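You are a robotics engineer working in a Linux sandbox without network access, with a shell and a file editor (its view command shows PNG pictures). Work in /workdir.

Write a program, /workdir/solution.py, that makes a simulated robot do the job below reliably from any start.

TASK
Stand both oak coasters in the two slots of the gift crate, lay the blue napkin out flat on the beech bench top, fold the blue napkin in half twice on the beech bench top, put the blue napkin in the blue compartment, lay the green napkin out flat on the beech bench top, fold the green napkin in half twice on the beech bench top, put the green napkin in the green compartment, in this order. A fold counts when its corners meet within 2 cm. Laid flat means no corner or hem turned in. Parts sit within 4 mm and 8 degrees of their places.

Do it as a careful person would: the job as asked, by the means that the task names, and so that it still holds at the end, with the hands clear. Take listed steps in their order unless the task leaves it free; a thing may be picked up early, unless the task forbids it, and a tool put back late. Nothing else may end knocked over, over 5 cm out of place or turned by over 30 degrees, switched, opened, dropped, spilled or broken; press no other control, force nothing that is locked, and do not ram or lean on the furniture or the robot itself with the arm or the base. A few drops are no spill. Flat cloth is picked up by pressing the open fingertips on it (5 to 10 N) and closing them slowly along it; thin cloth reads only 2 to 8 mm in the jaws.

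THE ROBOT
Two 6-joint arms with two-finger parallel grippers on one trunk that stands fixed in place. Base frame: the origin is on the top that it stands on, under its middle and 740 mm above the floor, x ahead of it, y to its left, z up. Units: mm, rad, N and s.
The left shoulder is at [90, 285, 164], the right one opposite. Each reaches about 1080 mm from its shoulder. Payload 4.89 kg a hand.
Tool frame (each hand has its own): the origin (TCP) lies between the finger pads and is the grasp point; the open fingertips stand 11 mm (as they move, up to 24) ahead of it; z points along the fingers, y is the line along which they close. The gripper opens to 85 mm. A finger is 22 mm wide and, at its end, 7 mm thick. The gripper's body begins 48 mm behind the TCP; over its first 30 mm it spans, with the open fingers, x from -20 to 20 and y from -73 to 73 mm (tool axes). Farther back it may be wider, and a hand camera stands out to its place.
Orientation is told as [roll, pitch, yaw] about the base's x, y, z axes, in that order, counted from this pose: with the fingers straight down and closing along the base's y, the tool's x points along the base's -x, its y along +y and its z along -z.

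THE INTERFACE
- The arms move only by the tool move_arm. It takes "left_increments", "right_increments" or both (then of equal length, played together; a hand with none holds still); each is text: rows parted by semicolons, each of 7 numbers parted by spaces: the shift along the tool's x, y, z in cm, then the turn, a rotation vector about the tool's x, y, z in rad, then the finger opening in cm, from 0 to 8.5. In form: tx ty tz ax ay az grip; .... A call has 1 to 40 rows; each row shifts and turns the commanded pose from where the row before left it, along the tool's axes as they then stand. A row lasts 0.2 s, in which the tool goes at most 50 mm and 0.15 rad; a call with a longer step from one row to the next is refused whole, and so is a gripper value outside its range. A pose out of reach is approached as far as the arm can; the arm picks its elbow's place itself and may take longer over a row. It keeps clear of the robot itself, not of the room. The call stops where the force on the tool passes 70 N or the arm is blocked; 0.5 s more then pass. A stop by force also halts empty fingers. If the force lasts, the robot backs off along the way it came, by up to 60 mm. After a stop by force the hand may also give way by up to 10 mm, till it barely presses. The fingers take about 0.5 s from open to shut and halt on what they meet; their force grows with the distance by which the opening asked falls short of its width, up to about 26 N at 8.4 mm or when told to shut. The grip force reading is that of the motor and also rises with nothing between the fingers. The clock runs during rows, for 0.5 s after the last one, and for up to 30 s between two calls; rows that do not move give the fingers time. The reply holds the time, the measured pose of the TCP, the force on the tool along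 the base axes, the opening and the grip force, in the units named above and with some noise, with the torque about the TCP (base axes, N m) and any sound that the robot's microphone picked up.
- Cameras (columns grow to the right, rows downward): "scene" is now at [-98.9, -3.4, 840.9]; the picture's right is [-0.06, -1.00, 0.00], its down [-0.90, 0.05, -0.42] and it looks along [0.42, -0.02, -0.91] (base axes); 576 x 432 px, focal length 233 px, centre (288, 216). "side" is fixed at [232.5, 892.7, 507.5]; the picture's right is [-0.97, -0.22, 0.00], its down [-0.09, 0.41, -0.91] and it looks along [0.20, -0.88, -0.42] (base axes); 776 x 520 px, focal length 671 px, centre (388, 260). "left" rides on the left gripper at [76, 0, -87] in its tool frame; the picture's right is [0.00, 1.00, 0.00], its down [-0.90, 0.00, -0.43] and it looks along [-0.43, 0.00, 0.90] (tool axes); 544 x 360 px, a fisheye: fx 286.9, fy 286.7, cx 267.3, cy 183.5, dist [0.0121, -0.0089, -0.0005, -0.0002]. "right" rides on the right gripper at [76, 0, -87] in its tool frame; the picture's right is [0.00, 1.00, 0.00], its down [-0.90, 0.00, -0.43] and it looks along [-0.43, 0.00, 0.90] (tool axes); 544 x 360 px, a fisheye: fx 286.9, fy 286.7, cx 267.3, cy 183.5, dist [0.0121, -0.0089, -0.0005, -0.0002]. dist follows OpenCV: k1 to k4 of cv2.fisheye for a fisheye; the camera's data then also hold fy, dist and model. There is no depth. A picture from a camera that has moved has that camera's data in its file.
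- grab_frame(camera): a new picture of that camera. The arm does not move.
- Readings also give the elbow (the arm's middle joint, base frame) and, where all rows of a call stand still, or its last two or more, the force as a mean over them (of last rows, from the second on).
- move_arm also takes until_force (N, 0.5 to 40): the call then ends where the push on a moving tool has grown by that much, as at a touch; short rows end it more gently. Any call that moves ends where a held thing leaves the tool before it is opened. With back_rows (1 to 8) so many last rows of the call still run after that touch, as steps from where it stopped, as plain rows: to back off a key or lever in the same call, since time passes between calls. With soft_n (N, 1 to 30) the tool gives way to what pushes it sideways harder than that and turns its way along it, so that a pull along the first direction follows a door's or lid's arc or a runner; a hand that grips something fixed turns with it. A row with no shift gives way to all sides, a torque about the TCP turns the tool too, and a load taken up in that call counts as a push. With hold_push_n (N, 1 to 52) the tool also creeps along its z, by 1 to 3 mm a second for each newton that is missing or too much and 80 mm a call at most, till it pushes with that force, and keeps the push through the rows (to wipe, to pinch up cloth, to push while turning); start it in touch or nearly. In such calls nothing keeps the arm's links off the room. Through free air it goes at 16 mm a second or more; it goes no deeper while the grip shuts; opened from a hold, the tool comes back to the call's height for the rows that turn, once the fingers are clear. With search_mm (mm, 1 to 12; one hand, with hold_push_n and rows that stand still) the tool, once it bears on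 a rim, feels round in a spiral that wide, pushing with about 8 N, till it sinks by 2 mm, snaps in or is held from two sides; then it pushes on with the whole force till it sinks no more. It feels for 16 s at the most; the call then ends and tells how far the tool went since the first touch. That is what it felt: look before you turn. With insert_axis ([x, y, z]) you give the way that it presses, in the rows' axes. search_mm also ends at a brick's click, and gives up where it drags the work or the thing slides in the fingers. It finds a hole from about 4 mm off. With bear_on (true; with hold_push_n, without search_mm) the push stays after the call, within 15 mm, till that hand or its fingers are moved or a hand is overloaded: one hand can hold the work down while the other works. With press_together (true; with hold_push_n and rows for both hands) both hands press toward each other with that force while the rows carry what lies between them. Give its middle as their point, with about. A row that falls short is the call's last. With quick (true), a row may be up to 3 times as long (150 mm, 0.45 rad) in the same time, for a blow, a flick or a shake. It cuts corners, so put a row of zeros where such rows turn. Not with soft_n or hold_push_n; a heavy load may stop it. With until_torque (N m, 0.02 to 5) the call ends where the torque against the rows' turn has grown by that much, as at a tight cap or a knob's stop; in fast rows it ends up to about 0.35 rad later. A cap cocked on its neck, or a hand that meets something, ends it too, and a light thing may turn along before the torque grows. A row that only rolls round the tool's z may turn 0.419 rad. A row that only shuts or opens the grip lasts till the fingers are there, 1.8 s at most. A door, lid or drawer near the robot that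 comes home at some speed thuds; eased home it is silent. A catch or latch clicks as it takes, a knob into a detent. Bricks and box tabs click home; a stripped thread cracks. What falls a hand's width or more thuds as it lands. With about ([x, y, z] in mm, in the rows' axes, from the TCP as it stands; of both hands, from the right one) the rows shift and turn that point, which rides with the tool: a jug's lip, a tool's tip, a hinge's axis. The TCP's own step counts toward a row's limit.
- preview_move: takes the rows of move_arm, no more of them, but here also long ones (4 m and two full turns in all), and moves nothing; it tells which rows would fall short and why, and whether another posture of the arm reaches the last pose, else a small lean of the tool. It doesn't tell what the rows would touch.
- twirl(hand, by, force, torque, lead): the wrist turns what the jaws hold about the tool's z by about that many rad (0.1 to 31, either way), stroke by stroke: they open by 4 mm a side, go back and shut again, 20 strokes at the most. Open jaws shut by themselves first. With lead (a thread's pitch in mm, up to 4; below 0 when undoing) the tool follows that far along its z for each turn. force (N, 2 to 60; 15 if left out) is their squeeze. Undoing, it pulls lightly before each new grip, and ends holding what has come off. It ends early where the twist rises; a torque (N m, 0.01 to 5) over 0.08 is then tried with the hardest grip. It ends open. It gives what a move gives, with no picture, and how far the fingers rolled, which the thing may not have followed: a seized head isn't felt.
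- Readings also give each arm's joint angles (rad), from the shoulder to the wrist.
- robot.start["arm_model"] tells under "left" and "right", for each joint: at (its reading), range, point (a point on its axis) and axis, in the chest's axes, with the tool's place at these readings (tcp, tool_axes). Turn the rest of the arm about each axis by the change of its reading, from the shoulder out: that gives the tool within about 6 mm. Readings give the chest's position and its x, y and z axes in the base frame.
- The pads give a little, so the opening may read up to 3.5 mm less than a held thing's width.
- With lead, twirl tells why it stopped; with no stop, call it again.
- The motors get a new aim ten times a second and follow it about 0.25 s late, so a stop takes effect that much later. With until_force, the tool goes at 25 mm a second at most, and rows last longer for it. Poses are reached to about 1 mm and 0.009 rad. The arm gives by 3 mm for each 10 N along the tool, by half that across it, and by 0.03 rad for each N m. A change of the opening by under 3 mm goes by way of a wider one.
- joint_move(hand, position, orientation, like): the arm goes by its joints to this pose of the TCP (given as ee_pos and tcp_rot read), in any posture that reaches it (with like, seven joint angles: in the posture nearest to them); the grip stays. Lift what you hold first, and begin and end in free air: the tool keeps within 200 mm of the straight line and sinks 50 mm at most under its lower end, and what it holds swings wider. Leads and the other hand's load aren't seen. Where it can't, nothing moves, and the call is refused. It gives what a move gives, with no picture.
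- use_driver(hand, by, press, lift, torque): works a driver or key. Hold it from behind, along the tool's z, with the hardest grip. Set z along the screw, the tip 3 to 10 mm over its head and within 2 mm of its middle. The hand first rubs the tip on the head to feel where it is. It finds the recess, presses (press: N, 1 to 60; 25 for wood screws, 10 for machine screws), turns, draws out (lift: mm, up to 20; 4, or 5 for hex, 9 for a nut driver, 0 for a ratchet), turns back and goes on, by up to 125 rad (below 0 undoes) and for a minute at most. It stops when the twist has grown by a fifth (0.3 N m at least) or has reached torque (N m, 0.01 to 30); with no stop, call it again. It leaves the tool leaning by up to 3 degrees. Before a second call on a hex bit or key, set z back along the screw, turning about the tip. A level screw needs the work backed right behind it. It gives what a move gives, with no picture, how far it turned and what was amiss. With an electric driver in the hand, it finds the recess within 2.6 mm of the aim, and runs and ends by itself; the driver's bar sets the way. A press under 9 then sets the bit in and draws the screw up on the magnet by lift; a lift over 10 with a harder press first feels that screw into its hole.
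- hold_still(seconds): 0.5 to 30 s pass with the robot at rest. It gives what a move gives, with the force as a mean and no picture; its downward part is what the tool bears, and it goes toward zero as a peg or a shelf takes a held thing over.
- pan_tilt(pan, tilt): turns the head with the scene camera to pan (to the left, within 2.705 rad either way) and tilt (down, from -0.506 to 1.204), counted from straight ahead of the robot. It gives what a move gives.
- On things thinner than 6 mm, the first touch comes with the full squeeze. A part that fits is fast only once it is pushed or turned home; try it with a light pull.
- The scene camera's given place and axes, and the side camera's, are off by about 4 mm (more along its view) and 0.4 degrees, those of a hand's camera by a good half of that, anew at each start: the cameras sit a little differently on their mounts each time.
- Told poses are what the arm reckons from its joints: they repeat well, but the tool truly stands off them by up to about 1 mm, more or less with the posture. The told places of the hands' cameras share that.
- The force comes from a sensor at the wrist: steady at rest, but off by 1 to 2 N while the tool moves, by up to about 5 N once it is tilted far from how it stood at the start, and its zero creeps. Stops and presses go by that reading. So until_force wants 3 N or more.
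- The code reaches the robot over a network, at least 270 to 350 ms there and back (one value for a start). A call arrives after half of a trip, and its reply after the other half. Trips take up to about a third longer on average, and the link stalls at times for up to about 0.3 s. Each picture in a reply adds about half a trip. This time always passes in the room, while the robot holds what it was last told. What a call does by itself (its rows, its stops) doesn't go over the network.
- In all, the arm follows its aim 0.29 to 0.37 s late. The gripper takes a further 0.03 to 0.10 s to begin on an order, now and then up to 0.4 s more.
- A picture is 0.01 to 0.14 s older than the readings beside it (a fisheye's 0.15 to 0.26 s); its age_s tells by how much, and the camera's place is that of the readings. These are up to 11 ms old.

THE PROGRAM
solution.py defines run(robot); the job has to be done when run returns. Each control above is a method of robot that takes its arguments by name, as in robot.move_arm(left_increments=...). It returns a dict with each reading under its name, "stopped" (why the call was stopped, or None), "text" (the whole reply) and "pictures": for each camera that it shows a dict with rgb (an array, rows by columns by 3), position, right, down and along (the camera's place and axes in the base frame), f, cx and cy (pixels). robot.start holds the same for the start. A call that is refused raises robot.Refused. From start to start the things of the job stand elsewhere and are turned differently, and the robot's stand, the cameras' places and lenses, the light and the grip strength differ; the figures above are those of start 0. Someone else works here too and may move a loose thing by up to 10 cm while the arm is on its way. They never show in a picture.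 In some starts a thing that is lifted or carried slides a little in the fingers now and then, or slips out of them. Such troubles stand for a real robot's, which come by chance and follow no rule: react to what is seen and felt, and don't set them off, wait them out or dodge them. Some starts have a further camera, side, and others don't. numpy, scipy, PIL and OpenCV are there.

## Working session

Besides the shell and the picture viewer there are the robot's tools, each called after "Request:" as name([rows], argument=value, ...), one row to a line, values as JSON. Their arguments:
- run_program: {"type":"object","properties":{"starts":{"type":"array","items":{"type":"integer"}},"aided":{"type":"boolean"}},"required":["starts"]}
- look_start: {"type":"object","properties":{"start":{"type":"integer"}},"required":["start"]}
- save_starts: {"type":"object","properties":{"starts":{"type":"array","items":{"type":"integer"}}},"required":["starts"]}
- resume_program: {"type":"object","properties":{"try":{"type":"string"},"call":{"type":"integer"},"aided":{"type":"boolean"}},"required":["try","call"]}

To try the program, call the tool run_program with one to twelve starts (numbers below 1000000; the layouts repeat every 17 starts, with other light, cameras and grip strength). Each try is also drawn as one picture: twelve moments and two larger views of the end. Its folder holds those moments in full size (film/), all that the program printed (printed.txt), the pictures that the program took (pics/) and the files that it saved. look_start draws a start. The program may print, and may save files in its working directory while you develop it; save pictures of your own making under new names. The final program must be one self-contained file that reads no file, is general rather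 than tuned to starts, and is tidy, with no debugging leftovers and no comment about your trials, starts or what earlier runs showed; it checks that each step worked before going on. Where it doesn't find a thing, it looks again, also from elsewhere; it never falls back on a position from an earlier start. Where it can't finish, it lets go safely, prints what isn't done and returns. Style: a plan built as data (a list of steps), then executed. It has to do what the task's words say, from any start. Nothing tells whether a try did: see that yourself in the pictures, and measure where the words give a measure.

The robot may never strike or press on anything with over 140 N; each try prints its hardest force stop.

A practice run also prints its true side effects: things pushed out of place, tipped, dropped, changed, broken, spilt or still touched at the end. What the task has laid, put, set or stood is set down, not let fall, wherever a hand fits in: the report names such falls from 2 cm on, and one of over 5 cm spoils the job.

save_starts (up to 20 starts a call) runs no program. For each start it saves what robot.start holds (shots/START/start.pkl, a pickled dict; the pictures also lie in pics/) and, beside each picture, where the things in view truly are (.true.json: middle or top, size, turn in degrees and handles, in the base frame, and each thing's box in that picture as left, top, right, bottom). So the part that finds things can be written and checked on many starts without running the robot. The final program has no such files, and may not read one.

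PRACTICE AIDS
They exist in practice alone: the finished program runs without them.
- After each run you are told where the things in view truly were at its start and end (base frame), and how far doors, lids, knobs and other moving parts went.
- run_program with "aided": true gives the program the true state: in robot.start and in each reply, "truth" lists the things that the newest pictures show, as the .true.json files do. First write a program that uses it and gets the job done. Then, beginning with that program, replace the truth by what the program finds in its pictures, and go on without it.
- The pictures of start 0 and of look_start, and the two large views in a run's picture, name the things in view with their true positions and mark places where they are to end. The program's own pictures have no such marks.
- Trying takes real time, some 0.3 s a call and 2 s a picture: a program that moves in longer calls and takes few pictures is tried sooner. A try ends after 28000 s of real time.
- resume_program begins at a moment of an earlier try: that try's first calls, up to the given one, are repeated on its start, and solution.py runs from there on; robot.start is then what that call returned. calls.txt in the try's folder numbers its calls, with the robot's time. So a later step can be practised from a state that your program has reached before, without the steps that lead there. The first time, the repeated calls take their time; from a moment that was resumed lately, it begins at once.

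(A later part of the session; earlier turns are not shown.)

```bash
cd /workdir; cat src/napkin.py | sed -n 1,420p
```

```text
from bench import *  #src
# ---------------------------------------------------------------- handling cloth

CLOTH_HOLD = 0.3  # the least opening that tells of cloth in the jaws
HEM_DEPTH = 32.0  # how far from a hem it is pinched, so that both fingers land on the cloth
BITE = 43.0  # how much of a folded napkin's edge is pinched, so that all its layers are held

# A place to pinch: the point between the fingertips, the way into the cloth, the tool's yaw and how it leans aside.
Grip = namedtuple("Grip", "point inward yaw splay", defaults=[np.zeros(2)])


def fingers_at(grip, shift, height, opening, lean=np.zeros(2)):
    """The pose with the fingertips over a grip's point plus a shift, their lowest edge at height, leaning that way."""
    axes = turned(grip.yaw)
    for way in (grip.splay, lean):
        axes = Rotation.from_rotvec(np.cross(UP, np.r_[way, 0])).as_matrix() @ axes
    height += np.abs(axes[2, :2]) @ [11, opening / 2 + 7]
    return Pose(np.r_[grip.point + shift, height] - axes[:, 2] * tip_ahead(opening), axes, opening)


def pressing_rows(poses):
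    """Rows that change only the opening take seconds each; a slight shift along the fingers' edge keeps them short."""
    return [pose.but(by=pose.axes[:, 0] * 0.6 * (i % 2)) for i, pose in enumerate(poses)]


def hem_grips(a, b):
    """Grips for both hands near the ends of the hem from a to b, which has the cloth on its left; the nearer first."""
    along = unit(b - a)
    inward, yaw = left_of(along), nearest_angle(bearing(along), 0, np.pi)
    ends = sorted([a + 20 * along + HEM_DEPTH * inward, b - 20 * along + HEM_DEPTH * inward], key=lambda end: end @ heading(yaw))
    return {hand: Grip(end, inward, yaw) for hand, end in zip(HANDS if yaw < 0 else HANDS[::-1], ends)}


class ClothMoves:
    """The ways in which the hands pick cloth up, carry it and lay it down."""

    def __init__(self, bench):
        self.bench, self.arms = bench, bench.arms

    def grips_now(self, hands, inward):
        aim = self.arms.aim
        return {hand: Grip(aim[hand].fingertips()[:2], inward, aim[hand].yaw(hand)) for hand in hands}

    def press_through(self, legs, press):
        """Goes through the legs, a row each, with the fingertips pressed on the bench."""
        self.arms.play({hand: pressing_rows([leg[hand] for leg in legs]) for hand in legs[0]}, hold_push_n=press)

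    def pinch(self, grips, opening=40.0, press=7.0, level=0.0, clear=14.0, slide=0.0, drop=0.0):
        """Presses the open fingertips on the cloth and shuts them; with slide 1, the inner one keeps its place."""
        arms = self.arms

        def at(height, gap=opening):
            lean = drop / (max(gap, 12) + 7)
            return {hand: fingers_at(grip, grip.inward * slide * (opening - gap) / 2, height, gap, -grip.inward * lean)
                    for hand, grip in grips.items()}

        arms.route(at(125), at(level + 4 + clear))
        arms.move(at(level + 4), step=5, until_force=8)
        short = max(arms.aim[hand].pos[2] - pose.pos[2] for hand, pose in at(level + 4).items())
        gaps = [opening] * 7 + list(np.linspace(opening, 0, 9)) + [0, 0]
        self.press_through([at(level + 4 + short, gap) for gap in gaps], press)
        say(arms, "pinched", COLOUR[0], grips)  #dev
        arms.holding = {hand: CLOTH_HOLD for hand in grips if arms.opening(hand) > CLOTH_HOLD}
        return len(arms.holding) == len(grips)

    def unpinch(self, grips, opening=44.0, slide=0.0, level=0.0, drop=0.0):
        """Presses the fingertips down and opens them, which draws the cloth between them flat."""
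        def at(gap):
            lean = drop / (max(gap, 30) + 7)
            return {hand: fingers_at(grip, -grip.inward * slide * gap / 2, level + 4, gap, grip.inward * lean)
                    for hand, grip in grips.items()}

        self.arms.holding.clear()
        self.arms.move(at(0), step=8)
        self.press_through([at(gap) for gap in [0] * 5 + list(np.linspace(0, opening, 12)) + [opening] * 2], 4)
        say(self.arms, "unpinched", COLOUR[0], grips)  #dev
        self.lift_off(grips)

    def stroke_out(self, hand, grip, reach):
        """Pins the cloth with one finger and sweeps the other one out over a corner that is turned in."""
        self.arms.route({hand: fingers_at(grip, 0, 130, 0), OTHER[hand]: parked(OTHER[hand])}, {hand: fingers_at(grip, 0, 25, 0)})
        self.unpinch({hand: grip}, reach, slide=1.0, drop=0.8)

    def lift_off(self, hands):
        aim = self.arms.aim
        self.arms.move({hand: aim[hand].but(by=15 * UP) for hand in hands}, step=5)
        self.arms.route({hand: aim[hand].but(z=130) for hand in hands})

    def stretch(self, left, right, skew):
        """Presses a hand on each of two opposite hems and draws them apart, and askew, till the cloth between lies smooth."""
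        out, slack = unit(left - right), max(SIDE - length(left - right), 0)
        cramped = [max(290 - length(point - ARM_BASE[hand]), 0) for hand, point in zip(HANDS, (left, right))]
        lean = out * (cramped[1] - cramped[0]) / 220
        grips = {"left": Grip(left - 4 * out, -out, bearing(-out), lean),
                 "right": Grip(right + 4 * out, out, bearing(out), lean)}
        pull = out * (slack / 2 + 5) + skew / 2

        def at(part, height):
            return {hand: fingers_at(grip, OUTWARD[hand] * pull * part, height, 50) for hand, grip in grips.items()}

        self.arms.route(at(0, 110), at(0, 25))
        self.arms.move(at(0, 4), step=7)
        self.press_through([at(part, 4) for part in np.clip(np.arange(-5, 10) / 7, 0, 1)], 5)
        self.lift_off(HANDS)

    def release(self, hands, way):
        """Lets go, and strokes the cloth that stood in the jaws down along way with the trailing finger."""
        grips = self.grips_now(hands, -way)

        def at(gone, height, gap):
            return {hand: fingers_at(grip, way * gone, height, gap) for hand, grip in grips.items()}

        self.arms.holding.clear()
        self.arms.move(at(1, 8, 12), at(2, 8, 24), at(4, 7, 32), at(14, 5, 32), at(35, 4, 32), at(33, 30, 32), step=9)
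        self.arms.route(at(10, 110, 50))

    def draw_taut(self, most):
        """Moves the hands apart till the cloth between them pulls."""
        aim = self.arms.aim
        out = unit((aim["left"].pos - aim["right"].pos) * [1, 1, 0])
        self.arms.move({hand: aim[hand].but(by=out * OUTWARD[hand] * most / 2) for hand in HANDS}, step=3, until_force=3)
        say(self.arms, "taut", COLOUR[0])  #dev

    def hang(self, holder):
        """Holds the napkin up in front of the other hand."""
        arms, taker = self.arms, OTHER[holder]
        middle = mid_yaw(holder, hang_pose(holder).pos)
        high = hang_pose(holder, np.clip(arms.aim[holder].yaw(holder), middle - 2.7, middle + 2.7))
        arms.route({holder: arms.aim[holder].but(z=380)}, {holder: high, taker: halfway(taker)}, {taker: lookout(taker)})

    def scan(self, holder, colour):
        """Turns the hanging napkin before the other hand's camera; gives the points of its body."""
        arms, taker = self.arms, OTHER[holder]
        first = arms.aim[holder].yaw(holder)
        way = 1.0 if first < mid_yaw(holder, arms.aim[holder].pos) else -1.0
        shots = []
        for k in range(6):
            arms.route({holder: hang_pose(holder, first + way * k * np.pi / 6)})
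            view, hold = self.bench.look(taker), arms.measured(holder)
            shots.append((view, silhouette(view, self.bench.backdrops[taker], colour),
                          hold.pos - TIP * UP, hold.yaw(holder)))
        return carve(shots)

    def take_hem(self, holder, body, face):
        """The other hand takes the hanging napkin by a hem, on the side that brings this face of it underneath."""
        arms, taker, bite = self.arms, OTHER[holder], 25.0
        low = body[:, 2].min()
        tip = body[body[:, 2] < low + 6]
        tip = tip[np.linalg.norm(tip - tip[tip[:, 2].argmin()], axis=1) < 25].mean(0)[:2]

        def layer(rise):
            flat = body[np.abs(body[:, 2] - low - rise) < 4.5, :2]
            return flat[np.linalg.norm(flat - tip, axis=1) < 1.2 * rise + 15]

        rise = float(np.clip(-low - 205, 50, 80))
        cut, spine = layer(rise), tip * (1 + rise / low)
        if not len(cut) or not len(layer(40)):
            return False
        look = lookout(taker)
        ahead, axis = heading(look.yaw(taker)), fit_line(layer(40))[1]
        middle, now = mid_yaw(holder, arms.aim[holder].pos), arms.aim[holder].yaw(holder)
        options = []
        for out in (axis, -axis):
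            reach = (cut - spine) @ out
            edge = cut[reach > reach.max() - bite].mean(0)
            edge += out * (reach.max() - 4 - (edge - spine) @ out)
            yaw = nearest_angle(bearing(-ahead) - bearing(out), middle)
            cost = abs(yaw - now) * 4 - min(reach.max(), 65) - 100 * OUTWARD[taker] * cross(out, face)
            cost += 1000 * (abs(yaw - middle) > 2.9)
            options.append((cost, yaw, edge - out * bite))
        _, yaw, spot = min(options, key=lambda option: option[0])
        log("take: length %.0f" % -low, "tip", tip, "spot", spot, "costs", [round(o[0]) for o in options], "cross %.2f" % cross(axis, face))  #dev
        hold = hang_pose(holder, yaw)
        target = hold.fingertips() + spin(yaw) @ np.r_[spot, low + rise]
        grip = Pose(target - look.axes[:, 2] * (TIP - 4), look.axes, OPEN)
        ready = grip.but(by=-np.r_[ahead, 0] * ((grip.pos - look.pos)[:2] @ ahead))
        arms.route({holder: hold, taker: ready})
        arms.route({taker: grip}, step=25)
        arms.move({taker: grip.but(grip=0)})
        say(arms, "taken", COLOUR[0])  #dev
        if arms.opening(taker) > CLOTH_HOLD:
            arms.holding[taker] = CLOTH_HOLD
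        else:
            arms.route({taker: look})
        return taker in arms.holding

    def spread_and_lay(self, holder):
        """Brings both hands level, draws the napkin taut and drags it on to the bench, toward the robot."""
        arms, taker, way = self.arms, OTHER[holder], heading(np.pi)
        span = length(arms.aim[holder].fingertips() - arms.aim[taker].fingertips()) - 30
        places = {hand: [372, 20 * OUTWARD[holder] + span / 2 * OUTWARD[hand], 320] for hand in HANDS}
        yaws = {taker: -np.pi / 2 * OUTWARD[taker]}
        swung = arms.aim[holder].yaw(holder) + yaws[taker] - lookout(taker).yaw(taker)
        middle = mid_yaw(holder, places[holder])
        yaws[holder] = np.clip(swung, middle - 2.5, middle + 2.5)
        arms.route({hand: Pose(places[hand], turned(yaws[hand]), 0) for hand in HANDS}, step=35, turn=0.12)
        self.draw_taut(90)
        grips = self.grips_now(HANDS, -way)

        def at(gone, height):
            return {hand: fingers_at(grip, way * gone, height, 0) for hand, grip in grips.items()}

        arms.route(at(0, 225), step=35)
        arms.move(at(12, 200), at(65, 180), at(210, 35), at(235, 8), step=18)
        self.release(HANDS, way)
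        return way

    def lay_by_hem(self, grips):
        """Lifts the napkin by the hem that is pinched and drags it on to the bench, along the crate."""
        arms = self.arms
        near, far = grips.values()
        middle, half = (near.point + far.point) / 2, length(far.point - near.point) / 2 - 4
        way = np.array([0.0, np.sign(cross(near.inward, heading(near.yaw)))])
        goal = np.array([WORK_SPOT[0] - 3, -155 * way[1]])

        def swung(part, z):
            frame = Place(middle + (goal - middle) * part ** np.array([0.6, 2.0]), near.yaw * (1 - part))
            return {hand: Pose([*frame.at([x, 0]), z], turned(frame.yaw), 0) for hand, x in zip(grips, (-half, half))}

        arms.route(swung(0, 250), step=35)
        arms.move(*[swung(part, 265) for part in ramp(max(abs(near.yaw) / 0.13, length(goal - middle) / 25, 7))])
        self.draw_taut(30)
        taut = self.grips_now(HANDS, -way)

        def at(gone, height):
            return {hand: fingers_at(grip, way * gone, height, 0) for hand, grip in taut.items()}

        arms.move(at(0, 223), at(30, 203), at(110, 173), at(280, 40), at(298, 30), at(288, 4), step=16)
        say(arms, "down", COLOUR[0])  #dev
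        self.unpinch(self.grips_now(HANDS, -way), slide=1.0)
        return way

    def drape(self, grips, path, level, lean):
        """Lays what hangs from the grips down along a path of (way gone, height, share of the lean); lets go."""
        def at(gone, height, share=1.0, gap=0.0):
            return {hand: fingers_at(grip, grip.inward * gone, level + height, gap, grip.inward * lean * share)
                    for hand, grip in grips.items()}

        self.arms.route(at(*path[0]), step=20)
        say(self.arms, "lifted", COLOUR[0], grips)  #dev
        self.arms.move(*[at(*point) for point in path[1:]], at(0, 4.5), step=12)
        say(self.arms, "down", COLOUR[0], grips)  #dev
        self.arms.holding.clear()
        self.arms.move(at(1, 4, gap=12), at(3, 4, gap=24), at(3 + 40 * lean, 30, gap=28), step=8)
        self.arms.route(at(3 + 55 * lean, 125, 0, 40))

    def halve(self, grips, way):
        """Lifts the line that halves the napkin and lays both halves down together, dragging them that way."""
        self.arms.route({hand: fingers_at(grip, 0, 135, 0) for hand, grip in grips.items()}, step=20)
        near, far = grips.values()
        half = np.array([length(far.point - near.point) / 2, 0])
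        ends = {hand: Grip(WORK_SPOT + 42 * way + out, way, 0.0) for hand, out in zip(grips, (-half, half))}
        self.drape(ends, [(-205, 140, 0), (-195, 114, 0), (-110, 88, 0.33), (-30, 25, 1)], 0.0, 0.5)

    def turn_over(self, starts, ends):
        """Carries the pinched end of a napkin over to its other end and lets go."""
        def at(part, height, lean=0.0, gap=0.0, beyond=0.0):
            blend = {hand: Grip(*[a + (b - a) * part for a, b in zip(starts[hand], ends[hand])]) for hand in starts}
            return {hand: fingers_at(grip, grip.inward * beyond, height, gap, grip.inward * lean) for hand, grip in blend.items()}

        lean, land = VAR["lean2"], VAR["land"]
        self.arms.move(at(0.1, 25), at(0.35, 58), step=12)
        tell(self.arms, "raised", list(starts)[:1])  #dev
        self.arms.move(at(0.6, 62, lean / 3), at(0.88, 34, lean), at(1, land, lean), step=12)
        tell(self.arms, "landed", list(starts)[:1])  #dev
        self.arms.holding.clear()
        self.arms.move(at(1, land + 2, lean, 8), at(1, land + 4, lean, 18), at(1, land + 36, lean, 18, 36 * lean), step=6)
        self.arms.route({hand: self.arms.aim[hand].but(z=130) for hand in starts})

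    def carry(self, hand, start, end, path, level):
        """Lifts a folded napkin by the edge that is pinched and draws it down along a path of (way left, height)."""
        def at(grip, back, height):
            return {hand: fingers_at(grip, grip.inward * back, height, 0)}

        top = path[0][1]
        self.arms.move(at(start, 3, 25), at(start, 25, 80), at(start, 45, 135), step=12)
        tell(self.arms, "lifted", [hand])  #dev
        self.arms.route(at(start, 55, top), at(end, *path[0]), at(end, *path[1]), step=30)
        self.arms.move(*[at(end, *point) for point in path[2:]], at(end, 0, level + 7), step=12)
        tell(self.arms, "lowered", [hand])  #dev
        self.unpinch({hand: end}, BITE - 6, slide=1.0, level=level + 2)

    def set_down(self):
        """Lays whatever cloth is still held on the bench, with one hand."""
        arms = self.arms
        aloft = [hand for hand in arms.holding if arms.aim[hand].pos[2] > 70]
        holder = max(aloft, key=lambda hand: arms.aim[hand].pos[2], default=None)
        arms.holding = {holder: CLOTH_HOLD} if holder else {}
        if holder:
            arms.park([OTHER[holder]])
            way = np.array([0.0, OUTWARD[holder]])
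            grip = Grip(np.array([WORK_SPOT[0], 0.0]), -way, 0.0)
            arms.route({holder: arms.aim[holder].but(z=max(arms.aim[holder].pos[2], 380))},
                       {holder: fingers_at(grip, -140 * way, 355, 0)})
            arms.move(*[{holder: fingers_at(grip, way * y, z, 0)} for y, z in ((-120, 270), (120, 8))], step=20)
            self.release([holder], way)


# ---------------------------------------------------------------- the napkins

class Napkin:
    """One napkin on its way from a heap to its compartment."""

    def __init__(self, moves, colour):
        self.moves, self.bench, self.arms, self.colour = moves, moves.bench, moves.arms, colour
        self.side = "left" if COMPARTMENT_Y[colour] > 0 else "right"
        self.outline = None  # as last seen; None once it may have moved
        self.handled = False
        self.held_side = np.zeros(2)  # the side by which it was last laid down is a fold more often than a hem
        self.hem_lays = 0  # since it was last shaken out
        self.stretches = self.strokes = 0  # since it was last laid down
        self.misses = []  # places where a pinch caught nothing

    def look_at(self, spot):
        """The patch of its colour that is nearest to a spot, seen from above that spot."""
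        hand = "left" if spot[1] > -130 else "right"
        place = np.minimum(spot + [42, 0], [560, np.inf])
        place = ARM_BASE[hand] + unit(place - ARM_BASE[hand]) * max(length(place - ARM_BASE[hand]), 300)
        self.arms.route({hand: Pose([*place, 300], turned(0, 0.15), OPEN), OTHER[hand]: parked(OTHER[hand])})
        view = self.bench.look(hand)
        mask = colour_mask(view, self.colour, zoom=2)
        view.blank(mask, self.bench.compartment(self.colour), (COMPARTMENT + 4,) * 2, [RIM_TOP], zoom=2)
        found = [outline for outline in patches(view, mask, self.colour, 3.0)
                 if 60 < outline.middle[0] < 720 and abs(outline.middle[1] - self.bench.crate.middle[1]) < 600
                 and min(length(outline.middle - base) for base in ARM_BASE.values()) > 170]
        return max(found, key=lambda outline: outline.depth(spot), default=None)

    def look_round(self, spot):
        for _ in range(3):
            outline = self.look_at(spot)
            if outline is None or length(outline.middle - spot) < 50:
                break
            spot = outline.middle
        return outline

    def find(self):
        beside = np.array([0, 280 * OUTWARD[self.side]])
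        outline = self.look_round(WORK_SPOT if self.handled else self.bench.crate.at(beside))
        if outline is None:
            crate = self.bench.look_at_crate()
            outline = self.bench.contents(self.colour)
            for spot in (crate.at(beside), WORK_SPOT, crate.middle, crate.at(-beside)):
                outline = outline or self.look_round(spot)
        if outline is None:
            raise Trouble(f"the {self.colour} napkin is not to be seen")
        return outline

    def seen(self):
        if self.outline is None:
            COLOUR[0] = self.colour + " napkin"  #dev
            self.outline = self.find()
            q = self.outline.quad()  #dev
            say(self.arms, "seen area %.2f quad %s sides %s dents %s" % (self.outline.area / SIDE ** 2, q.round().astype(int).tolist(), side_lengths(q).round(), self.outline.dents(q).round()), COLOUR[0], [])  #dev
        return self.outline

    def take_in_hand(self):
        """The outline to work by, which is out of date from then on."""
        outline, self.outline = self.seen(), None
        return outline

    def have_room(self, grips, opening=40.0):
        return all(self.bench.has_room(hand, grip.point, grip.yaw, opening) for hand, grip in grips.items())

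    def pinch(self, grips, **options):
        """Pinches with each hand, or else smooths the pleats out again."""
        if not self.moves.pinch(grips, **options):
            self.misses += [grip.point for grip in grips.values()]
            self.moves.unpinch(grips)
            raise Trouble("the pinch did not catch the cloth")
        self.handled, self.stretches, self.strokes, self.misses = True, 0, 0, []

    def missed_near(self, point):
        return sum(length(point - miss) < 20 for miss in self.misses)

    # laying it out

    def best_tip(self, outline):
        """The hand and the grip for the most corner-like tip of the outline, or else for any part of the cloth."""
        places = [(corner.doubt + rank, corner.tip + corner.inward * inset, corner.inward, bearing(corner.inward) + turn)
                  for corner in outline.corners() for rank, inset, turn in ((0, 16, np.pi / 2), (0.7, 22, 0))]
        inside = grid(*[np.arange(low, high, 15.0) for low, high in zip(outline.points.min(0), outline.points.max(0))])
        places += [(30 - outline.depth(point) / 5, point, unit(outline.middle - point), self.bench.crate.yaw + turn)
                   for point in inside.reshape(-1, 2) if outline.depth(point) > 6 for turn in (0, np.pi / 2)]
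        options = []
        for cost, point, inward, across in places:
            for hand in HANDS:
                middle = mid_yaw(hand, point)
                for yaw in nearest_angle(across + np.array([0, np.pi]), middle):
                    worry = 10 * self.missed_near(point) + abs(yaw - middle) / 20 - OUTWARD[hand] * point[1] / 1000
                    options.append((cost + worry, hand, Grip(point, inward, yaw)))
        for _, hand, grip in sorted(options, key=lambda option: option[0]):
            if OUTWARD[hand] * grip.point[1] > -160 and self.have_room({hand: grip}):
                log("tip %.1f" % _, hand, grip.point, "yaw %.2f" % grip.yaw)  #dev
                return hand, grip
        raise Trouble(f"there is no room to pinch the {self.colour} napkin")

    def best_hem(self, outline, square):
        """Grips for the stretch of the outline that is most surely a free hem; None if none is sure enough."""
        if square:
            corners = outline.quad()
            hems = [((dent + abs(SIDE - length(b - a)) / 2) / 5, a, b)
                    for dent, (a, b) in zip(outline.dents(corners), sides(corners))]
        else:
            hems = outline.hems()
        options = []
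        for doubt, a, b in hems:
            grips = hem_grips(a, b)
            doubt += (3 if square else 12) * max(cross(self.held_side, unit(b - a)) - 0.5, 0)
            doubt += 4 * sum(self.missed_near(grip.point) for grip in grips.values())
            if doubt < 7.5 and self.have_room(grips):
                options.append((doubt, grips))
        log("hems", [(round(float(d), 1), [g.point.round().tolist() for g in gs.values()]) for d, gs in sorted(options, key=lambda o: o[0])[:2]], "square" * int(square), "lays", self.hem_lays)  #dev
        return min(options, key=lambda option: option[0])[1] if options else None

    def shake_out(self, outline):
        """Hangs the napkin up by a tip, takes a hem with the other hand and lays it down spread between the two."""
        holder, grip = self.best_tip(outline)
        self.arms.route({OTHER[holder]: parked(OTHER[holder])})
        self.pinch({holder: grip}, level=2.0, clear=60.0)
        self.hem_lays = 0
```

```bash
cd /workdir; cat src/napkin.py | sed -n 420,600p; cat src/plan.py; cat src/bench.py
```

```text
        self.hem_lays = 0
        self.moves.hang(holder)
        upper_face = heading(bearing(grip.inward) - grip.yaw)
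        for _ in range(3):
            body = self.moves.scan(holder, self.colour)
            if len(body) and self.moves.take_hem(holder, body, upper_face):
                self.held_side = self.moves.spread_and_lay(holder)
                return
        raise Trouble("the second hand did not catch the hanging napkin")

    def smooth(self, corners):
        """Stretches the napkin across its near and its far end, and pulls it square as it does so."""
        far_left, near_left, near_right, far_right = facing(corners, heading(np.pi / 2))
        along = unit(far_left + far_right - near_left - near_right)
        skew = along * ((far_right + near_right - far_left - near_left) @ along) / 2
        self.stretches += 1
        log("SMOOTH skew", skew)  #dev
        for part in (0.16, 0.84):
            self.moves.stretch(near_left + (far_left - near_left) * part, near_right + (far_right - near_right) * part, skew * VAR["unshear"])

    def stroke_a_corner(self, outline):
        """Strokes out the corner that is turned in the most; tells whether there was one that a hand could reach."""
        corners = outline.quad()
        for corner in sorted([corner for corner in corners if outline.depth(corner) < -7], key=outline.depth):
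            inward = unit(corners.mean(0) - corner)
            depth = float(np.clip(20 - 2 * outline.depth(corner), 45, 95))
            point, reach = corner + inward * depth, min(depth, OPEN)
            middle = point - inward * reach / 2
            for hand in HANDS if point[1] > 0 else HANDS[::-1]:
                yaw = nearest_angle(bearing(inward) + np.pi / 2, mid_yaw(hand, point), np.pi)
                away = middle - ARM_BASE[hand]
                aside = left_of(inward) * np.sign(cross(inward, away)) * np.clip(280 - length(away), 0, 40) * 1.6
                if self.bench.has_room(hand, middle + aside, yaw, reach):
                    log("STROKE", hand, corner, "dent %.0f" % -outline.depth(corner), aside)  #dev
                    self.strokes += 1
                    self.moves.stroke_out(hand, Grip(point, inward, yaw, aside / 220), reach)
                    return True
        return False

    def open_up(self):
        """One round of laying out: smoothing it, laying it by a hem if one lies free, or else shaking it out."""
        outline = self.take_in_hand()
        corners = outline.quad()
        spans = side_lengths(corners)
        square = outline.area > 0.76 * SIDE ** 2 and spans.min() > SIDE - 65 and spans.max() < SIDE + 20
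        if square and self.hem_lays and self.is_squarely_placed(corners):
            if self.stretches and self.strokes < 2 and self.stroke_a_corner(outline):
                return
            if self.stretches < 2:
                return self.smooth(corners)
        grips = self.best_hem(outline, square) if self.hem_lays < 3 else None
        if grips is None:
            return self.shake_out(outline)
        self.pinch(grips)
        self.hem_lays += 1
        self.held_side = self.moves.lay_by_hem(grips)

    def is_squarely_placed(self, corners):
        grips = self.first_fold(corners)
        return abs(grips["left"].yaw) < 0.3 and abs(corners.mean(0)[1]) < 90 and self.have_room(grips)

    def is_flat(self):
        """Whether it lies smooth and square, with no corner or hem turned in."""
        outline = self.seen()
        corners, tips = outline.quad(), outline.tips()
        spans, diagonals = side_lengths(tips), np.linalg.norm(tips[:2] - tips[2:], axis=1)
        lenience = 3 * (self.stretches > 1)
        log("flat? spans", spans, "diagonals", diagonals)  #dev
        return (self.stretches > 0 and spans.min() > SIDE - 11 - lenience and spans.max() < SIDE + 12
                and np.ptp(diagonals) < 15 + 3 * lenience and outline.area > 0.92 * SIDE ** 2
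                and outline.dents(corners).max() < 8 + lenience and self.is_squarely_placed(corners))

    # folding it

    def open_hand(self):
        """The hand on whose side the hems meet in the first fold: the hem by which it was laid down goes underneath."""
        return "right" if self.held_side[1] > 0.5 else "left"

    def first_fold(self, corners):
        """Grips on the line that halves the flat napkin from near to far."""
        a, b, c, d = facing(corners, heading(np.pi / 2))
        near, far, hand = (b + c) / 2, (a + d) / 2, self.open_hand()
        along = unit(far - near)
        way, yaw = -OUTWARD[hand] * left_of(along), bearing(along)
        return {hand: Grip(near + 22 * along, way, yaw), OTHER[hand]: Grip(far - 22 * along, way, yaw)}

    def ends(self, corners):
        """The near and the far end of a napkin that has been folded, each as its open corner and its other one."""
        far_right, far_left, near_left, near_right = facing(corners, heading(0))
        order = 1 if self.open_hand() == "left" else -1
        return (near_left, near_right)[::order], (far_left, far_right)[::order]

    def end_grips(self, end, depth, aside=0.0, apart=82.0):
        """Grips for both hands, side by side, that lie so far beyond an end; the one at the open corner first."""
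        hand, out = self.open_hand(), unit(end[0] - end[1])
        ahead = -OUTWARD[hand] * left_of(out)
        first = end[0] + depth * ahead + (aside - VAR["side"]) * out
        return {hand: Grip(first, ahead, bearing(-out), 0.12 * out),
                OTHER[hand]: Grip(first - apart * out, ahead, bearing(out), -0.22 * out)}

    def fold_once(self):
        grips = self.first_fold(self.take_in_hand().tips())
        self.pinch(grips, opening=39.0, press=9.0)
        self.moves.halve(grips, np.array([0.0, -OUTWARD[self.open_hand()]]))

    def fold_again(self):
        near, far = self.ends(self.take_in_hand().tips())
        opening, depth = VAR["open2"], VAR["flap"] + VAR["open2"]
        log("near", near, "far", far)  #dev
        self.pinch(self.end_grips(near, depth - opening / 2), opening=opening, press=VAR["press2"], level=1.0, slide=1.0)
        tell(self.arms, "gripped", [self.open_hand()])  #dev
        self.moves.turn_over(self.end_grips(near, depth), self.end_grips(far, VAR["beyond"] - depth, VAR["aside"]))
        self.far_end = far

    def iron(self):
        grips = {hand: grip._replace(inward=-grip.inward) for hand, grip in self.end_grips(self.far_end, -VAR["sweep"]).items()}
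        self.arms.route(*[{hand: fingers_at(grip, 0, z, 0) for hand, grip in grips.items()} for z in (130, 30)])
        self.moves.unpinch(grips, min(VAR["sweep"] - 4, OPEN), slide=1.0, level=5.0, drop=VAR["drop_iron"])

    def bend_back(self):
        """Pinches the packet's open end and draws it flat again, which turns standing corners down."""
        far, opening = self.ends(self.take_in_hand().tips())[1], VAR["open3"]
        grips = {hand: grip._replace(inward=-grip.inward) for hand, grip in self.end_grips(far, -VAR["flap3"] - opening / 2).items()}
        self.moves.pinch(grips, opening=opening, press=VAR["press3"], level=3.0, clear=25.0, slide=1.0)
        tell(self.arms, "bent", [self.open_hand()])  #dev
        shut = {hand: grip._replace(point=grip.point + grip.inward * opening / 2) for hand, grip in grips.items()}
        self.moves.unpinch(shut, opening + 8, slide=1.0, level=3.0, drop=VAR["drop3"])

    def is_halved(self):
        outline = self.seen()
        corners = facing(outline.quad(), heading(-np.pi / 2))
        excess = side_lengths(corners) - np.tile([SIDE, SIDE / 2 - 2], 2)
        return excess.min() > -10 and excess.max() < 11 and outline.dents(corners).max() < 12

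    def is_quartered(self):
        outline = self.seen()
        corners = outline.quad()
        excess = side_lengths(corners) - SIDE / 2
        return excess.min() > -8 and excess.max() < 10 and outline.dents(corners).max() < 10

    # putting it away

    def move_packet(self, home, path, level):
        """Takes the folded napkin by its last fold, near the first one, which makes all its layers come along."""
        hand, side = self.side, OUTWARD[self.open_hand()]
        open_corner, closed_corner = self.ends(self.take_in_hand().quad())[0]
        out, inset = unit(open_corner - closed_corner), VAR["inset"]
        inward, opening, yaw = -side * left_of(out), BITE + 10, -OUTWARD[hand] * np.pi / 2
        grip = Grip(closed_corner + inset * out + (BITE - opening / 2) * inward, inward, bearing(inward) + yaw)
        self.arms.route({OTHER[hand]: parked(OTHER[hand])})
        self.pinch({hand: grip}, opening=opening, press=9.0, clear=25.0, slide=1.0, drop=VAR["drop4"])
        tell(self.arms, "regripped", [hand])  #dev
        end = Grip(home.at([BITE - 70, side * (inset - 62)]), heading(home.yaw), home.yaw + yaw)
        self.moves.carry(hand, grip._replace(point=grip.point + inward * opening / 2), end, path, level)

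    def settle(self):
        self.move_packet(Place(WORK_SPOT + [10, 0], 0), [(115, 145), (120, 125), (110, 85), (60, 50), (15, 22)], 0.0)

    def stow(self):
        path = [(165, 225), (165, 160), (160, 115), (80, 90), (35, 48), (10, 22)]
        self.move_packet(self.bench.compartment(self.colour), path, FLOOR_TOP)

    def is_stowed(self):
        """Whether it lies in its compartment, with nothing of it hanging out."""
        self.bench.look_at_crate()
        if self.bench.contents(self.colour) is None:
            return False
        self.outline = None
        return True
from coasters import *  #src
from napkin import *  #src
# ---------------------------------------------------------------- the plan

# act is repeated until done tells so, at most tries times. Should ready no longer hold, the plan goes back by so many steps.
Step = namedtuple("Step", "text act done tries ready back", defaults=[lambda: True, 0])


def make_plan(bench, coasters, moves):
    plan = [Step("find the crate", bench.check_camera, lambda: bench.camera_checked, 3)]
    for name, slot in (("right", -SLOT_Y), ("left", SLOT_Y)):
        plan.append(Step(f"stand a coaster in the {name} slot",
                         partial(coasters.stand, slot), partial(coasters.stands_in, slot), 5))
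    plan.append(Step("look the bench over", bench.note_backgrounds, lambda: len(bench.backdrops) == len(HANDS), 3))
    for colour in ("blue", "green"):
        napkin, name = Napkin(moves, colour), f"the {colour} napkin"
        plan += [Step(f"lay {name} out flat", napkin.open_up, napkin.is_flat, 30),
                 Step(f"fold {name} in half", napkin.fold_once, napkin.is_halved, 8, napkin.is_flat, 1),
                 Step(f"fold {name} in half again", napkin.fold_again, napkin.is_quartered, 10, napkin.is_halved, 2),
                 Step(f"put {name} in its compartment", napkin.stow, napkin.is_stowed, 6, napkin.is_quartered, 3)]
    return plan


def let_go(arms, coasters, moves):
    """Sets down whatever is still held and takes both hands aside."""
    for _ in range(3):
        try:
            coasters.put_back()
            moves.set_down()
            return arms.park()
        except (Trouble, arms.robot.Refused) as trouble:
            print("While letting go:", trouble)
            log("LETGO", trouble)  #dev


def run(robot):
    arms = Arms(robot)
    bench = Bench(arms)
    coasters, moves = Coasters(bench), ClothMoves(bench)
    plan = make_plan(bench, coasters, moves)
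    index, tries_left = 0, [step.tries for step in plan]
    index = dev_start(arms, bench, plan)  #dev
    while index < len(plan):
        step = plan[index]
        if arms.reply["t"] > VAR["limit"]: break  #dev
        try:
            if step.done():
                log("DONE", step.text, "t", arms.reply["t"], "call", CALLS[0])  #dev
                index += 1
            elif tries_left[index] <= 0:
                break
            elif not step.ready():
                log("BACK from", step.text, "call", CALLS[0])  #dev
                index -= step.back
            else:
                log("ACT", step.text, "t", arms.reply["t"], "call", CALLS[0])  #dev
                step.act()
                tries_left[index] -= 1
        except (Trouble, robot.Refused) as trouble:
            print(f"Trouble at '{step.text}': {trouble}")  #final
            log("TROUBLE", step.text, trouble)  #dev
            let_go(arms, coasters, moves)
            tries_left[index] -= 1
            if tries_left[index] < 0:
                break
    let_go(arms, coasters, moves)
    print("Not done: " + "; ".join(step.text for step in plan[index:]) if index < len(plan) else "All done.")
    log("END", index, "t", arms.reply["t"])  #dev
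from motion import *  #src
from sight import *  #src
# ---------------------------------------------------------------- the bench

FLOOR_POINTS = grid(*[np.linspace(-60, 60, 41)] * 2)


def hang_pose(holder, yaw=0.0):
    """Where a hand holds a napkin up for the other one."""
    return Pose([345.0, 160.0 * OUTWARD[holder], 540.0], turned(yaw), 0)


def lookout(taker):
    """From where a hand looks at the napkin that the other one holds up."""
    yaw = halfway(taker).yaw(taker)
    return Pose([*(hang_pose(OTHER[taker]).pos[:2] - 175 * heading(yaw)), 315], turned(yaw, -1.15), OPEN)


class Bench:
    """What the cameras have told of the bench and the crate."""

    def __init__(self, arms):
        self.arms = arms
        self.camera_error = np.zeros(3)  # of the left hand's camera, in its tool's axes
        self.camera_checked = False
        self.crate = self.crate_view = None
        self.obstacles = []  # low things that the fingers keep off, each a place and half its size
        self.bare_floors = {}
        self.backdrops = {}

    def look(self, camera):
        view = View(self.arms.robot.grab_frame(camera=camera)["pictures"][camera])  #final
        view = snap(self.arms, camera)  #dev
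        if camera == "left":
            view.pos -= self.arms.aim["left"].axes @ self.camera_error
        return view

    def search_crate(self):
        """The crate's rough place, as the head's camera sees it."""
        for pan in (None, 0.0, 0.5, -0.5):
            if pan is not None:
                self.arms.route({hand: parked(hand).but(grip=self.arms.aim[hand].grip) for hand in HANDS})
                self.arms.robot.pan_tilt(pan=pan, tilt=1.15)
            crate = spot_crate(self.look("scene"), Place([400, 0], 0), 400, degrees_within(180, 6))
            log("spot", crate.middle, crate.yaw, crate.score)  #dev
            if crate.score > 1.0:
                return crate
        raise Trouble("the crate is not to be seen")

    def look_at_crate(self, turn=0.0):
        """Finds the crate's exact place from above, with the left hand."""
        self.crate = self.crate or self.search_crate()
        for _ in range(4):
            guess, yaw = self.crate, self.crate.yaw + turn
            above = Pose([*(guess.middle + 15 * heading(yaw)), 200], turned(yaw), self.arms.aim["left"].grip)
            aside = parked("right").but(by=[0, min(guess.middle[1], 0), 0])
            self.arms.route({"left": above, "right": aside})
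            self.crate_view = self.look("left")
            rough = spot_crate(self.crate_view, guess, 130, degrees_within(30, 5))
            self.crate = measure_crate(self.crate_view, rough) if rough.score > 0.9 else self.search_crate()
            log("crate", self.crate.middle, "%.1f deg, scores %.2f %.2f" % (np.degrees(self.crate.yaw), rough.score, self.crate.score), "true", truth(self.arms, "plywood gift crate"))  #dev
            if rough.score > 0.9 and length(self.crate.middle - guess.middle) < 20:
                return self.crate
        raise Trouble("the crate could not be measured")

    def check_camera(self):
        """Finds how far the left hand's camera is off: its error turns with the hand, the crate does not."""
        from_behind, from_before = self.look_at_crate(-np.pi), self.look_at_crate()
        error = (from_before.middle - from_behind.middle) / 2
        log("camera error", error)  #dev
        if length(error) < 12:
            self.camera_error = self.arms.aim["left"].axes.T @ np.r_[error, 0]
            self.camera_checked = True

    def note_backgrounds(self):
        """Takes the pictures against which a napkin shows up later: in its compartment and hanging in the air."""
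        self.look_at_crate()
        self.bare_floors = {colour: self.floor_brightness(colour) for colour in COMPARTMENT_Y}
        for taker in HANDS:
            self.arms.route({OTHER[taker]: hang_pose(OTHER[taker]).but(grip=OPEN), taker: halfway(taker)},
                            {taker: lookout(taker)})
            self.backdrops[taker] = self.look(taker)
            self.arms.route({taker: halfway(taker)})
        self.arms.route({hand: parked(hand) for hand in HANDS})

    def crate_colour(self, xs, ys):
        """The colour of a part of the crate's top in the last look at it."""
        colours = self.crate_view.sample(log_colours(self.crate_view), self.crate.at(grid(xs, ys)), RIM_TOP)
        return np.median(colours, axis=(0, 1))

    def compartment(self, colour):
        return Place(self.crate.at([0, COMPARTMENT_Y[colour]]), self.crate.yaw)

    def floor_brightness(self, colour):
        points = self.compartment(colour).at(FLOOR_POINTS)
        return self.crate_view.sample(log_colours(self.crate_view)[..., 0], points, FLOOR_TOP + 4)

    def contents(self, colour):
        """An outline for cloth that darkens a compartment's floor in the last look at the crate; None if it is bare."""
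        if np.median(self.floor_brightness(colour) - self.bare_floors[colour]) > -0.1:
            return None
        corners = self.compartment(colour).at(np.array([[1, 1], [-1, 1], [-1, -1], [1, -1]]) * SIDE / 4)
        return Outline(np.vstack([np.linspace(a, b, 60) for a, b in sides(corners)]))

    def has_room(self, hand, point, yaw, opening):
        """Whether an upright hand reaches down to a point, clear of the crate's walls and of the coasters."""
        frame = Place(point, yaw)
        fingers = frame.at(grid([-13, 13], np.linspace(-1, 1, 5) * (opening / 2 + 9)))
        body = frame.at([(-100, 0), (-76, -25), (-76, 25), (-50, 0), *grid([-20, 20], [-73, -36, 0, 36, 73]).reshape(-1, 2)])
        within = any(np.abs(self.compartment(colour).local(fingers)).max() < COMPARTMENT - 5 for colour in COMPARTMENT_Y)
        return (length(point - ARM_BASE[hand]) > 262 and 85 < point[0] < 660 and length(point) > 108
                and OUTWARD[hand] * point[1] > -25 - 0.8 * point[0] and abs(yaw - mid_yaw(hand, point)) < 2.9
                and (within or self.crate.clearance(fingers, CRATE) > 4)
                and self.crate.clearance(body, (52, 30)) > 0
                and all(place.clearance(fingers, half) > 0 for place, half in self.obstacles))
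```

```bash
cd /workdir; cat src/motion.py; cat src/dev.py src/devrun.py; cat tools/build.py; cat tools/dry3.py; cat tools/cases.py
```

```text
from geo import *  #src
# ---------------------------------------------------------------- moving the arms

HANDS = ("left", "right")
OUTWARD = {"left": 1.0, "right": -1.0}
OTHER = {"left": "right", "right": "left"}
ARM_BASE = {hand: np.array([60.0, 420.0 * OUTWARD[hand]]) for hand in HANDS}
FINGERS_DOWN = np.diag([-1.0, 1.0, -1.0])
OPEN = 85.0
TIP = 24.0  # how far the shut fingertips stand ahead of the TCP


def turned(yaw=0.0, pitch=0.0, roll=0.0):
    """Tool axes for an orientation as the robot tells it."""
    return Rotation.from_euler("xyz", [roll, pitch, yaw]).as_matrix() @ FINGERS_DOWN


def turn_between(a, b):
    return Rotation.from_matrix(a.T @ b).as_rotvec()


def tip_ahead(opening):
    """How far the fingertips stand ahead of the TCP."""
    return np.sqrt(56.8 ** 2 - (opening / 2 - 5.4) ** 2) - 32.0


def mid_yaw(hand, pos):
    """The yaw at which the last wrist joint is in the middle of its range, with the tool upright at pos."""
    reach = np.asarray(pos)[:2] - ARM_BASE[hand]
    return bearing(reach) + OUTWARD[hand] * np.arcsin(min(127.0 / length(reach), 1.0))


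def ramp(rows):
    """Parts of a way, for a move that speeds up and slows down and needs so many rows at full speed."""
    speeds = np.ones(int(np.ceil(rows)) + 1)
    speeds[[0, -1]] = 0.5
    return np.cumsum(speeds) / speeds.sum()


class Pose:
    """A tool pose with a finger opening."""

    def __init__(self, pos, axes, grip):
        self.pos, self.axes, self.grip = np.array(pos, float), axes, float(grip)

    def but(self, by=0.0, z=None, axes=None, grip=None):
        new = Pose(self.pos + by, self.axes if axes is None else axes, self.grip if grip is None else grip)
        if z is not None:
            new.pos[2] = z
        return new

    def spun(self, angle):
        return self.but(axes=spin(angle) @ self.axes)

    def toward(self, other, part):
        turn = Rotation.from_rotvec(turn_between(self.axes, other.axes) * part).as_matrix()
        return Pose(self.pos + (other.pos - self.pos) * part, self.axes @ turn,
                    self.grip + (other.grip - self.grip) * part)

    def yaw(self, hand):
        """The yaw, unwrapped to lie within the range of that hand's wrist."""
        return nearest_angle(bearing(-self.axes[:, 0]), mid_yaw(hand, self.pos))

    def fingertips(self):
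        return self.pos + self.axes[:, 2] * tip_ahead(self.grip)


def parked(hand):
    return Pose([330, 290 * OUTWARD[hand], 300], turned(-0.8 * OUTWARD[hand]), OPEN)


def halfway(hand):
    """A pose between an upright tool and one that looks across to the other hand."""
    return Pose([330, 150 * OUTWARD[hand], 310], turned(-1.08 * OUTWARD[hand], -0.5), OPEN)


def rows_text(start, poses):
    rows = []
    for pose in poses:
        shift = start.axes.T @ (pose.pos - start.pos) / 10
        values = [*shift, *turn_between(start.axes, pose.axes), np.clip(pose.grip, 0, OPEN) / 10]
        rows.append(" ".join(f"{value:.5f}" for value in values))
        start = pose
    return ";".join(rows)


def straight_tracks(start, goals, step, turn):
    """Even rows from the start poses to the goals."""
    count = int(np.ceil(max(max(length(goal.pos - start[hand].pos) / step, 1e-6,
                                length(turn_between(start[hand].axes, goal.axes)) / turn)
                            for hand, goal in goals.items())))
    return {hand: [start[hand].toward(goal, (i + 1) / count) for i in range(count)] for hand, goal in goals.items()}


def gentle_tracks(start, goals, step, turn):
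    """Rows that begin and end slowly and turn each wrist the way round that its range allows."""
    ways, count = {}, 2
    for hand, goal in goals.items():
        swing = goal.yaw(hand) - start[hand].yaw(hand)
        unswung = goal.spun(-swing)
        ways[hand] = (unswung, swing)
        angle = np.hypot(swing, length(turn_between(start[hand].axes, unswung.axes)))
        count = max(count, length(goal.pos - start[hand].pos) / step, angle / turn)
    return {hand: [start[hand].toward(unswung, part).spun(swing * part) for part in ramp(count)]
            for hand, (unswung, swing) in ways.items()}


class Arms:
    """Both arms, moved by absolute poses. A leg is a dict that gives a pose for each hand that moves."""

    def __init__(self, robot):
        self.robot, self.reply = robot, robot.start
        self.aim = {hand: self.measured(hand) for hand in HANDS}
        self.holding = {}  # for each hand that holds something, the opening below which it has lost it

    def opening(self, hand):
        return self.reply[hand + "_opening"]

    def measured(self, hand):
        roll, pitch, yaw = self.reply[hand + "_tcp_rot"]
        return Pose(self.reply[hand + "_ee_pos"], turned(yaw, pitch, roll), min(self.opening(hand), OPEN))

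    def play(self, tracks, **options):
        """Sends one pose a row for each hand named; tells whether a touch that was watched for ended it."""
        count = len(next(iter(tracks.values())))
        for first in range(0, count, 40):
            part = {hand: track[first:first + 40] for hand, track in tracks.items()}
            texts = {hand + "_increments": rows_text(self.aim[hand], part[hand]) for hand in part}
            self.reply = self.robot.move_arm(**texts, **options)
            stop = self.reply["stopped"]
            for hand in part:
                aim, now = part[hand][-1], self.measured(hand)
                astray = length(now.pos - aim.pos) > 8 or length(turn_between(now.axes, aim.axes)) > 0.05
                if astray and not stop and "hold_push_n" not in options: log("ASTRAY", hand, aim.pos, now.pos, self.reply["text"][:200])  #dev
                self.aim[hand] = now.but(grip=aim.grip) if stop or astray or "hold_push_n" in options else aim
            if stop and "until_force" not in options: log("STOP", stop)  #dev
            self.check_holds()
            if stop and "left the tool" in stop:
                done = first + int(re.search(r"\d+|$", stop).group() or 1)
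                rest = [{hand: track[i] for hand, track in tracks.items()} for i in range(done, count)]
                return bool(rest) and self.move(*rest, **options)
            if stop and "until_force" not in options:
                raise Trouble(stop)
            if stop:
                return True
        return False

    def check_holds(self):
        lost = [hand for hand, least in self.holding.items() if self.opening(hand) < least]
        for hand in lost:
            del self.holding[hand]
        if lost:
            raise Trouble(f"the {lost[0]} hand lost its hold")

    def follow(self, legs, make_tracks, step, turn, options):
        hands = [hand for hand in HANDS if any(hand in leg for leg in legs)]
        last, tracks = dict(self.aim), {hand: [] for hand in hands}
        for leg in legs:
            part = make_tracks(last, {hand: leg.get(hand, last[hand]) for hand in hands}, step, turn)
            for hand in hands:
                tracks[hand] += part[hand]
                last[hand] = part[hand][-1]
        return self.play(tracks, **options)

    def move(self, *legs, step=45.0, turn=0.14, **options):
        """Goes through the legs at an even pace of at most step mm a row."""
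        return self.follow(legs, straight_tracks, step, turn, options)

    def route(self, *legs, step=45.0, turn=0.14, **options):
        """Goes through the legs and slows down at the end of each."""
        return self.follow(legs, gentle_tracks, step, turn, options)

    def park(self, hands=HANDS):
        """Opens these hands a little, lifts them clear and takes them aside."""
        eased = {hand: self.aim[hand].but(grip=max(self.opening(hand), 18)) for hand in hands}
        lifted = {hand: pose.but(z=max(pose.pos[2], 220)) for hand, pose in eased.items()}
        upright = {hand: halfway(hand) for hand in hands if self.aim[hand].axes[2, 2] > -0.8}
        self.route(eased, lifted, upright, {hand: parked(hand) for hand in hands})
# ---- development helpers (not part of the final program)
import os, time, json, inspect, traceback
from PIL import Image
np.set_printoptions(precision=1, suppress=True, linewidth=250)
NS, CALLS, COLOUR, VAR = [0], [0], ["blue napkin"], {}
def log(*a):
    with open("log.txt", "a") as f: print(*a, file=f)
def things(reply, name): return [t for t in reply.get("truth") or [] if t["name"] == name]
def truth(arms, name):
    return [(np.array(t["own_corners"]).astype(int).tolist(), t["lies_open"], t["top_z"]) if "own_corners" in t else (t["centre"], t.get("yaw"), t.get("tilt")) for t in things(LAST[0] or arms.reply, name)]
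LAST = [None]
def say(arms, tag, name, hands=("left", "right")):
    r = arms.reply
    s = " ".join("%s %s o%.1f f%s" % (h[0].upper(), np.round(r[h + "_ee_pos"]).astype(int).tolist(), r[h + "_opening"], np.round(r[h + "_wrist_force"]).astype(int).tolist()) for h in hands)
    log(tag, "t", r["t"], s, "TRUE", str(truth(arms, name)).replace(" ", ""))
def snap(arms, cam):
    q = arms.robot.grab_frame(camera=cam)
    NS[0] += 1
    os.makedirs("snaps", exist_ok=True)
    base = "snaps/%03d_%s_%s" % (NS[0], inspect.stack()[2].function.replace("_", ""), cam)
    p = q["pictures"][cam]
    Image.fromarray(p["rgb"]).save(base + ".png")
    d = {k: (v.tolist() if hasattr(v, "tolist") else v) for k, v in p.items() if k != "rgb"}
    d["truth"] = q.get("truth"); d["t"] = arms.reply["t"]; d["call"] = CALLS[0]; d["colour"] = COLOUR[0]
    json.dump(d, open(base + ".json", "w"))
    return View(p)
def start_no(): return int(os.getcwd().split("start")[-1].split("_")[0])
class Counting:
    def __init__(self, robot): self._r = robot
    def __getattr__(self, k):
        f = getattr(self._r, k)
        if k not in ("move_arm", "grab_frame", "pan_tilt", "hold_still"): return f
        def g(**kw):
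            CALLS[0] += 1
            LAST[0] = f(**kw)
            return LAST[0]
        return g
def shot(arms, tag, cams=("left", "right")):
    for cam in cams:
        q = arms.robot.grab_frame(camera=cam); NS[0] += 1
        base = "snaps/%03d_%s_%s" % (NS[0], tag.replace(" ", ""), cam); p = q["pictures"][cam]
        os.makedirs("snaps", exist_ok=True); Image.fromarray(p["rgb"]).save(base + ".png")
        d = {k: (v.tolist() if hasattr(v, "tolist") else v) for k, v in p.items() if k != "rgb"}
        d["truth"] = q.get("truth"); d["t"] = arms.reply["t"]; d["call"] = CALLS[0]; d["colour"] = COLOUR[0]
        json.dump(d, open(base + ".json", "w"))
ORDER = [[0, 1, 2, 3]]
def tell(arms, tag, cams=()):
    if VAR.get("shots"): shot(arms, tag, cams)
    t = things(LAST[0] or {}, COLOUR[0])
    c = np.array(t[0]["own_corners"], float)[ORDER[0]] if t else np.zeros((4, 3))
    log("T", tag, str(c.round().astype(int).tolist()).replace(" ", ""), "gap %.0f" % max(length(p - q) for p in c for q in c), "open %.1f %.1f" % (arms.opening("left"), arms.opening("right")))
def dev_start(arms, bench, plan): return 0
plain_run = run
def run(robot):
    st = start_no()
    VAR.update(limit=1100, press2=9.0, end=35.0, pin=[8.0, 14.0][st % 2],
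               tips=[[(0, 30, 0.0), (0.7, 40, np.pi / 2)], [(0, 40, np.pi / 2), (0.7, 30, 0.0)], [(0, 16, np.pi / 2), (0.7, 22, 0.0)]][st % 3])
    log(VAR)
    try: plain_run(Counting(robot))
    except Exception: log("CRASH", traceback.format_exc()[-900:]); print("crash")
import sys,re
# build.py [final] [devrun file]: concatenates src into solution.py
final='final' in sys.argv
extra=[a for a in sys.argv[1:] if a.endswith('.py')]
def source(p): return open('/workdir/exp/common.py').read()+open(extra[0]).read() if p=='devrun' and extra else open('/workdir/src/%s.py'%p).read()
parts=['geo']+([] if final else ['dev'])+['motion','sight','bench','coasters','napkin','plan']
out=[]
for p in parts+([] if final else ['devrun']):
    lines=[]
    for l in source(p).rstrip('\n').split('\n'):
        if l.endswith('#src') or l.endswith('#dev' if final else '#final'): continue
        lines.append(re.sub(r'\s+#final$','',l))
    out.append('\n'.join(lines))
open('/workdir/solution.py','w').write('\n\n\n'.join(out)+'\n')
compile(open('/workdir/solution.py').read(),'solution.py','exec')
print('built',sum(o.count('\n')+3 for o in out),'lines')
import sys,os,re
# dry3.py [crate y]: runs each napkin action on a fake robot with made-up outlines; tells rows that are out of reach
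src=open('/workdir/tools/dry2.py').read()
cy=float(sys.argv[1]) if len(sys.argv)>1 else 25.0
sys.argv=['x','8','018_start8']
exec(src[:src.index("F=Fake()")])
F=Fake(); S.shot=lambda *a,**k:None
S.variant(int(os.environ.get("K",0))) if hasattr(S,"variant") else S.VAR.update(S.BASE)
exec(os.environ.get('V',''))
arms=S.Arms(F); bench=S.Bench(arms); moves=S.ClothMoves(bench); bench.crate=S.Place([475,cy],0)
def rect(mid,size,yaw=0):
    c=S.Place(mid,yaw).at(np.array([[1,1],[-1,1],[-1,-1],[1,-1]])*np.array(size)/2)
    return S.Outline(np.vstack([np.linspace(a,b,100)[:-1] for a,b in S.sides(c)]))
look=lambda: arms.route({"left":S.Pose([272,0,300],S.turned(0,0.15),85),"right":S.parked("right")})
exec(open(os.environ.get('CASES','/workdir/tools/cases.py')).read())
S.tell=lambda *a,**k:None
def eared(mid,k):
    c=S.Place(mid,0).at(np.array([[1,1],[-1,1],[-1,-1],[1,-1]])*125.0); a=c[k]; pts=list(c); pts[k:k+1]=[a+S.unit(c[k-1]-a)*20,a+S.unit(c[(k+1)%4]-a)*20]
    return S.Outline(np.vstack([np.linspace(a,b,100)[:-1] for a,b in S.sides(np.array(pts))]))
for colour,s in (("blue",1),("green",-1)):
    nap=S.Napkin(moves,colour); nap.held_side=np.array([0,-s*1.0])
    def do(name,o,f):
        look(); t=F.r['t']; nap.outline=o; print('--',colour,name,f(),'%.0f s'%(F.r['t']-t))
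    for k in (1,2): do('stroke',eared([220,-70*s],k),lambda:nap.stroke_a_corner(nap.outline))
    do('smooth',rect([228,-65*s],[250,250],0.03),lambda:nap.smooth(nap.outline.quad()))
    do('flat',rect([228,-65*s],[250,250],0.03),nap.is_flat)
    do('f1',rect([228,-65*s],[250,250],0.13),nap.fold_once)
    do('f2',rect([228,20*s],[250,123],0.02),nap.fold_again)
    do('iron',None,nap.iron)
    for side in ("left","right"):
        nap.side=side
        do('settle',rect([290,20*s],[120,125],0.05),nap.settle)
        if side==("left" if colour=="green" else "right"): do('stow',rect([225,0],[120,125],0.05),nap.stow)
```

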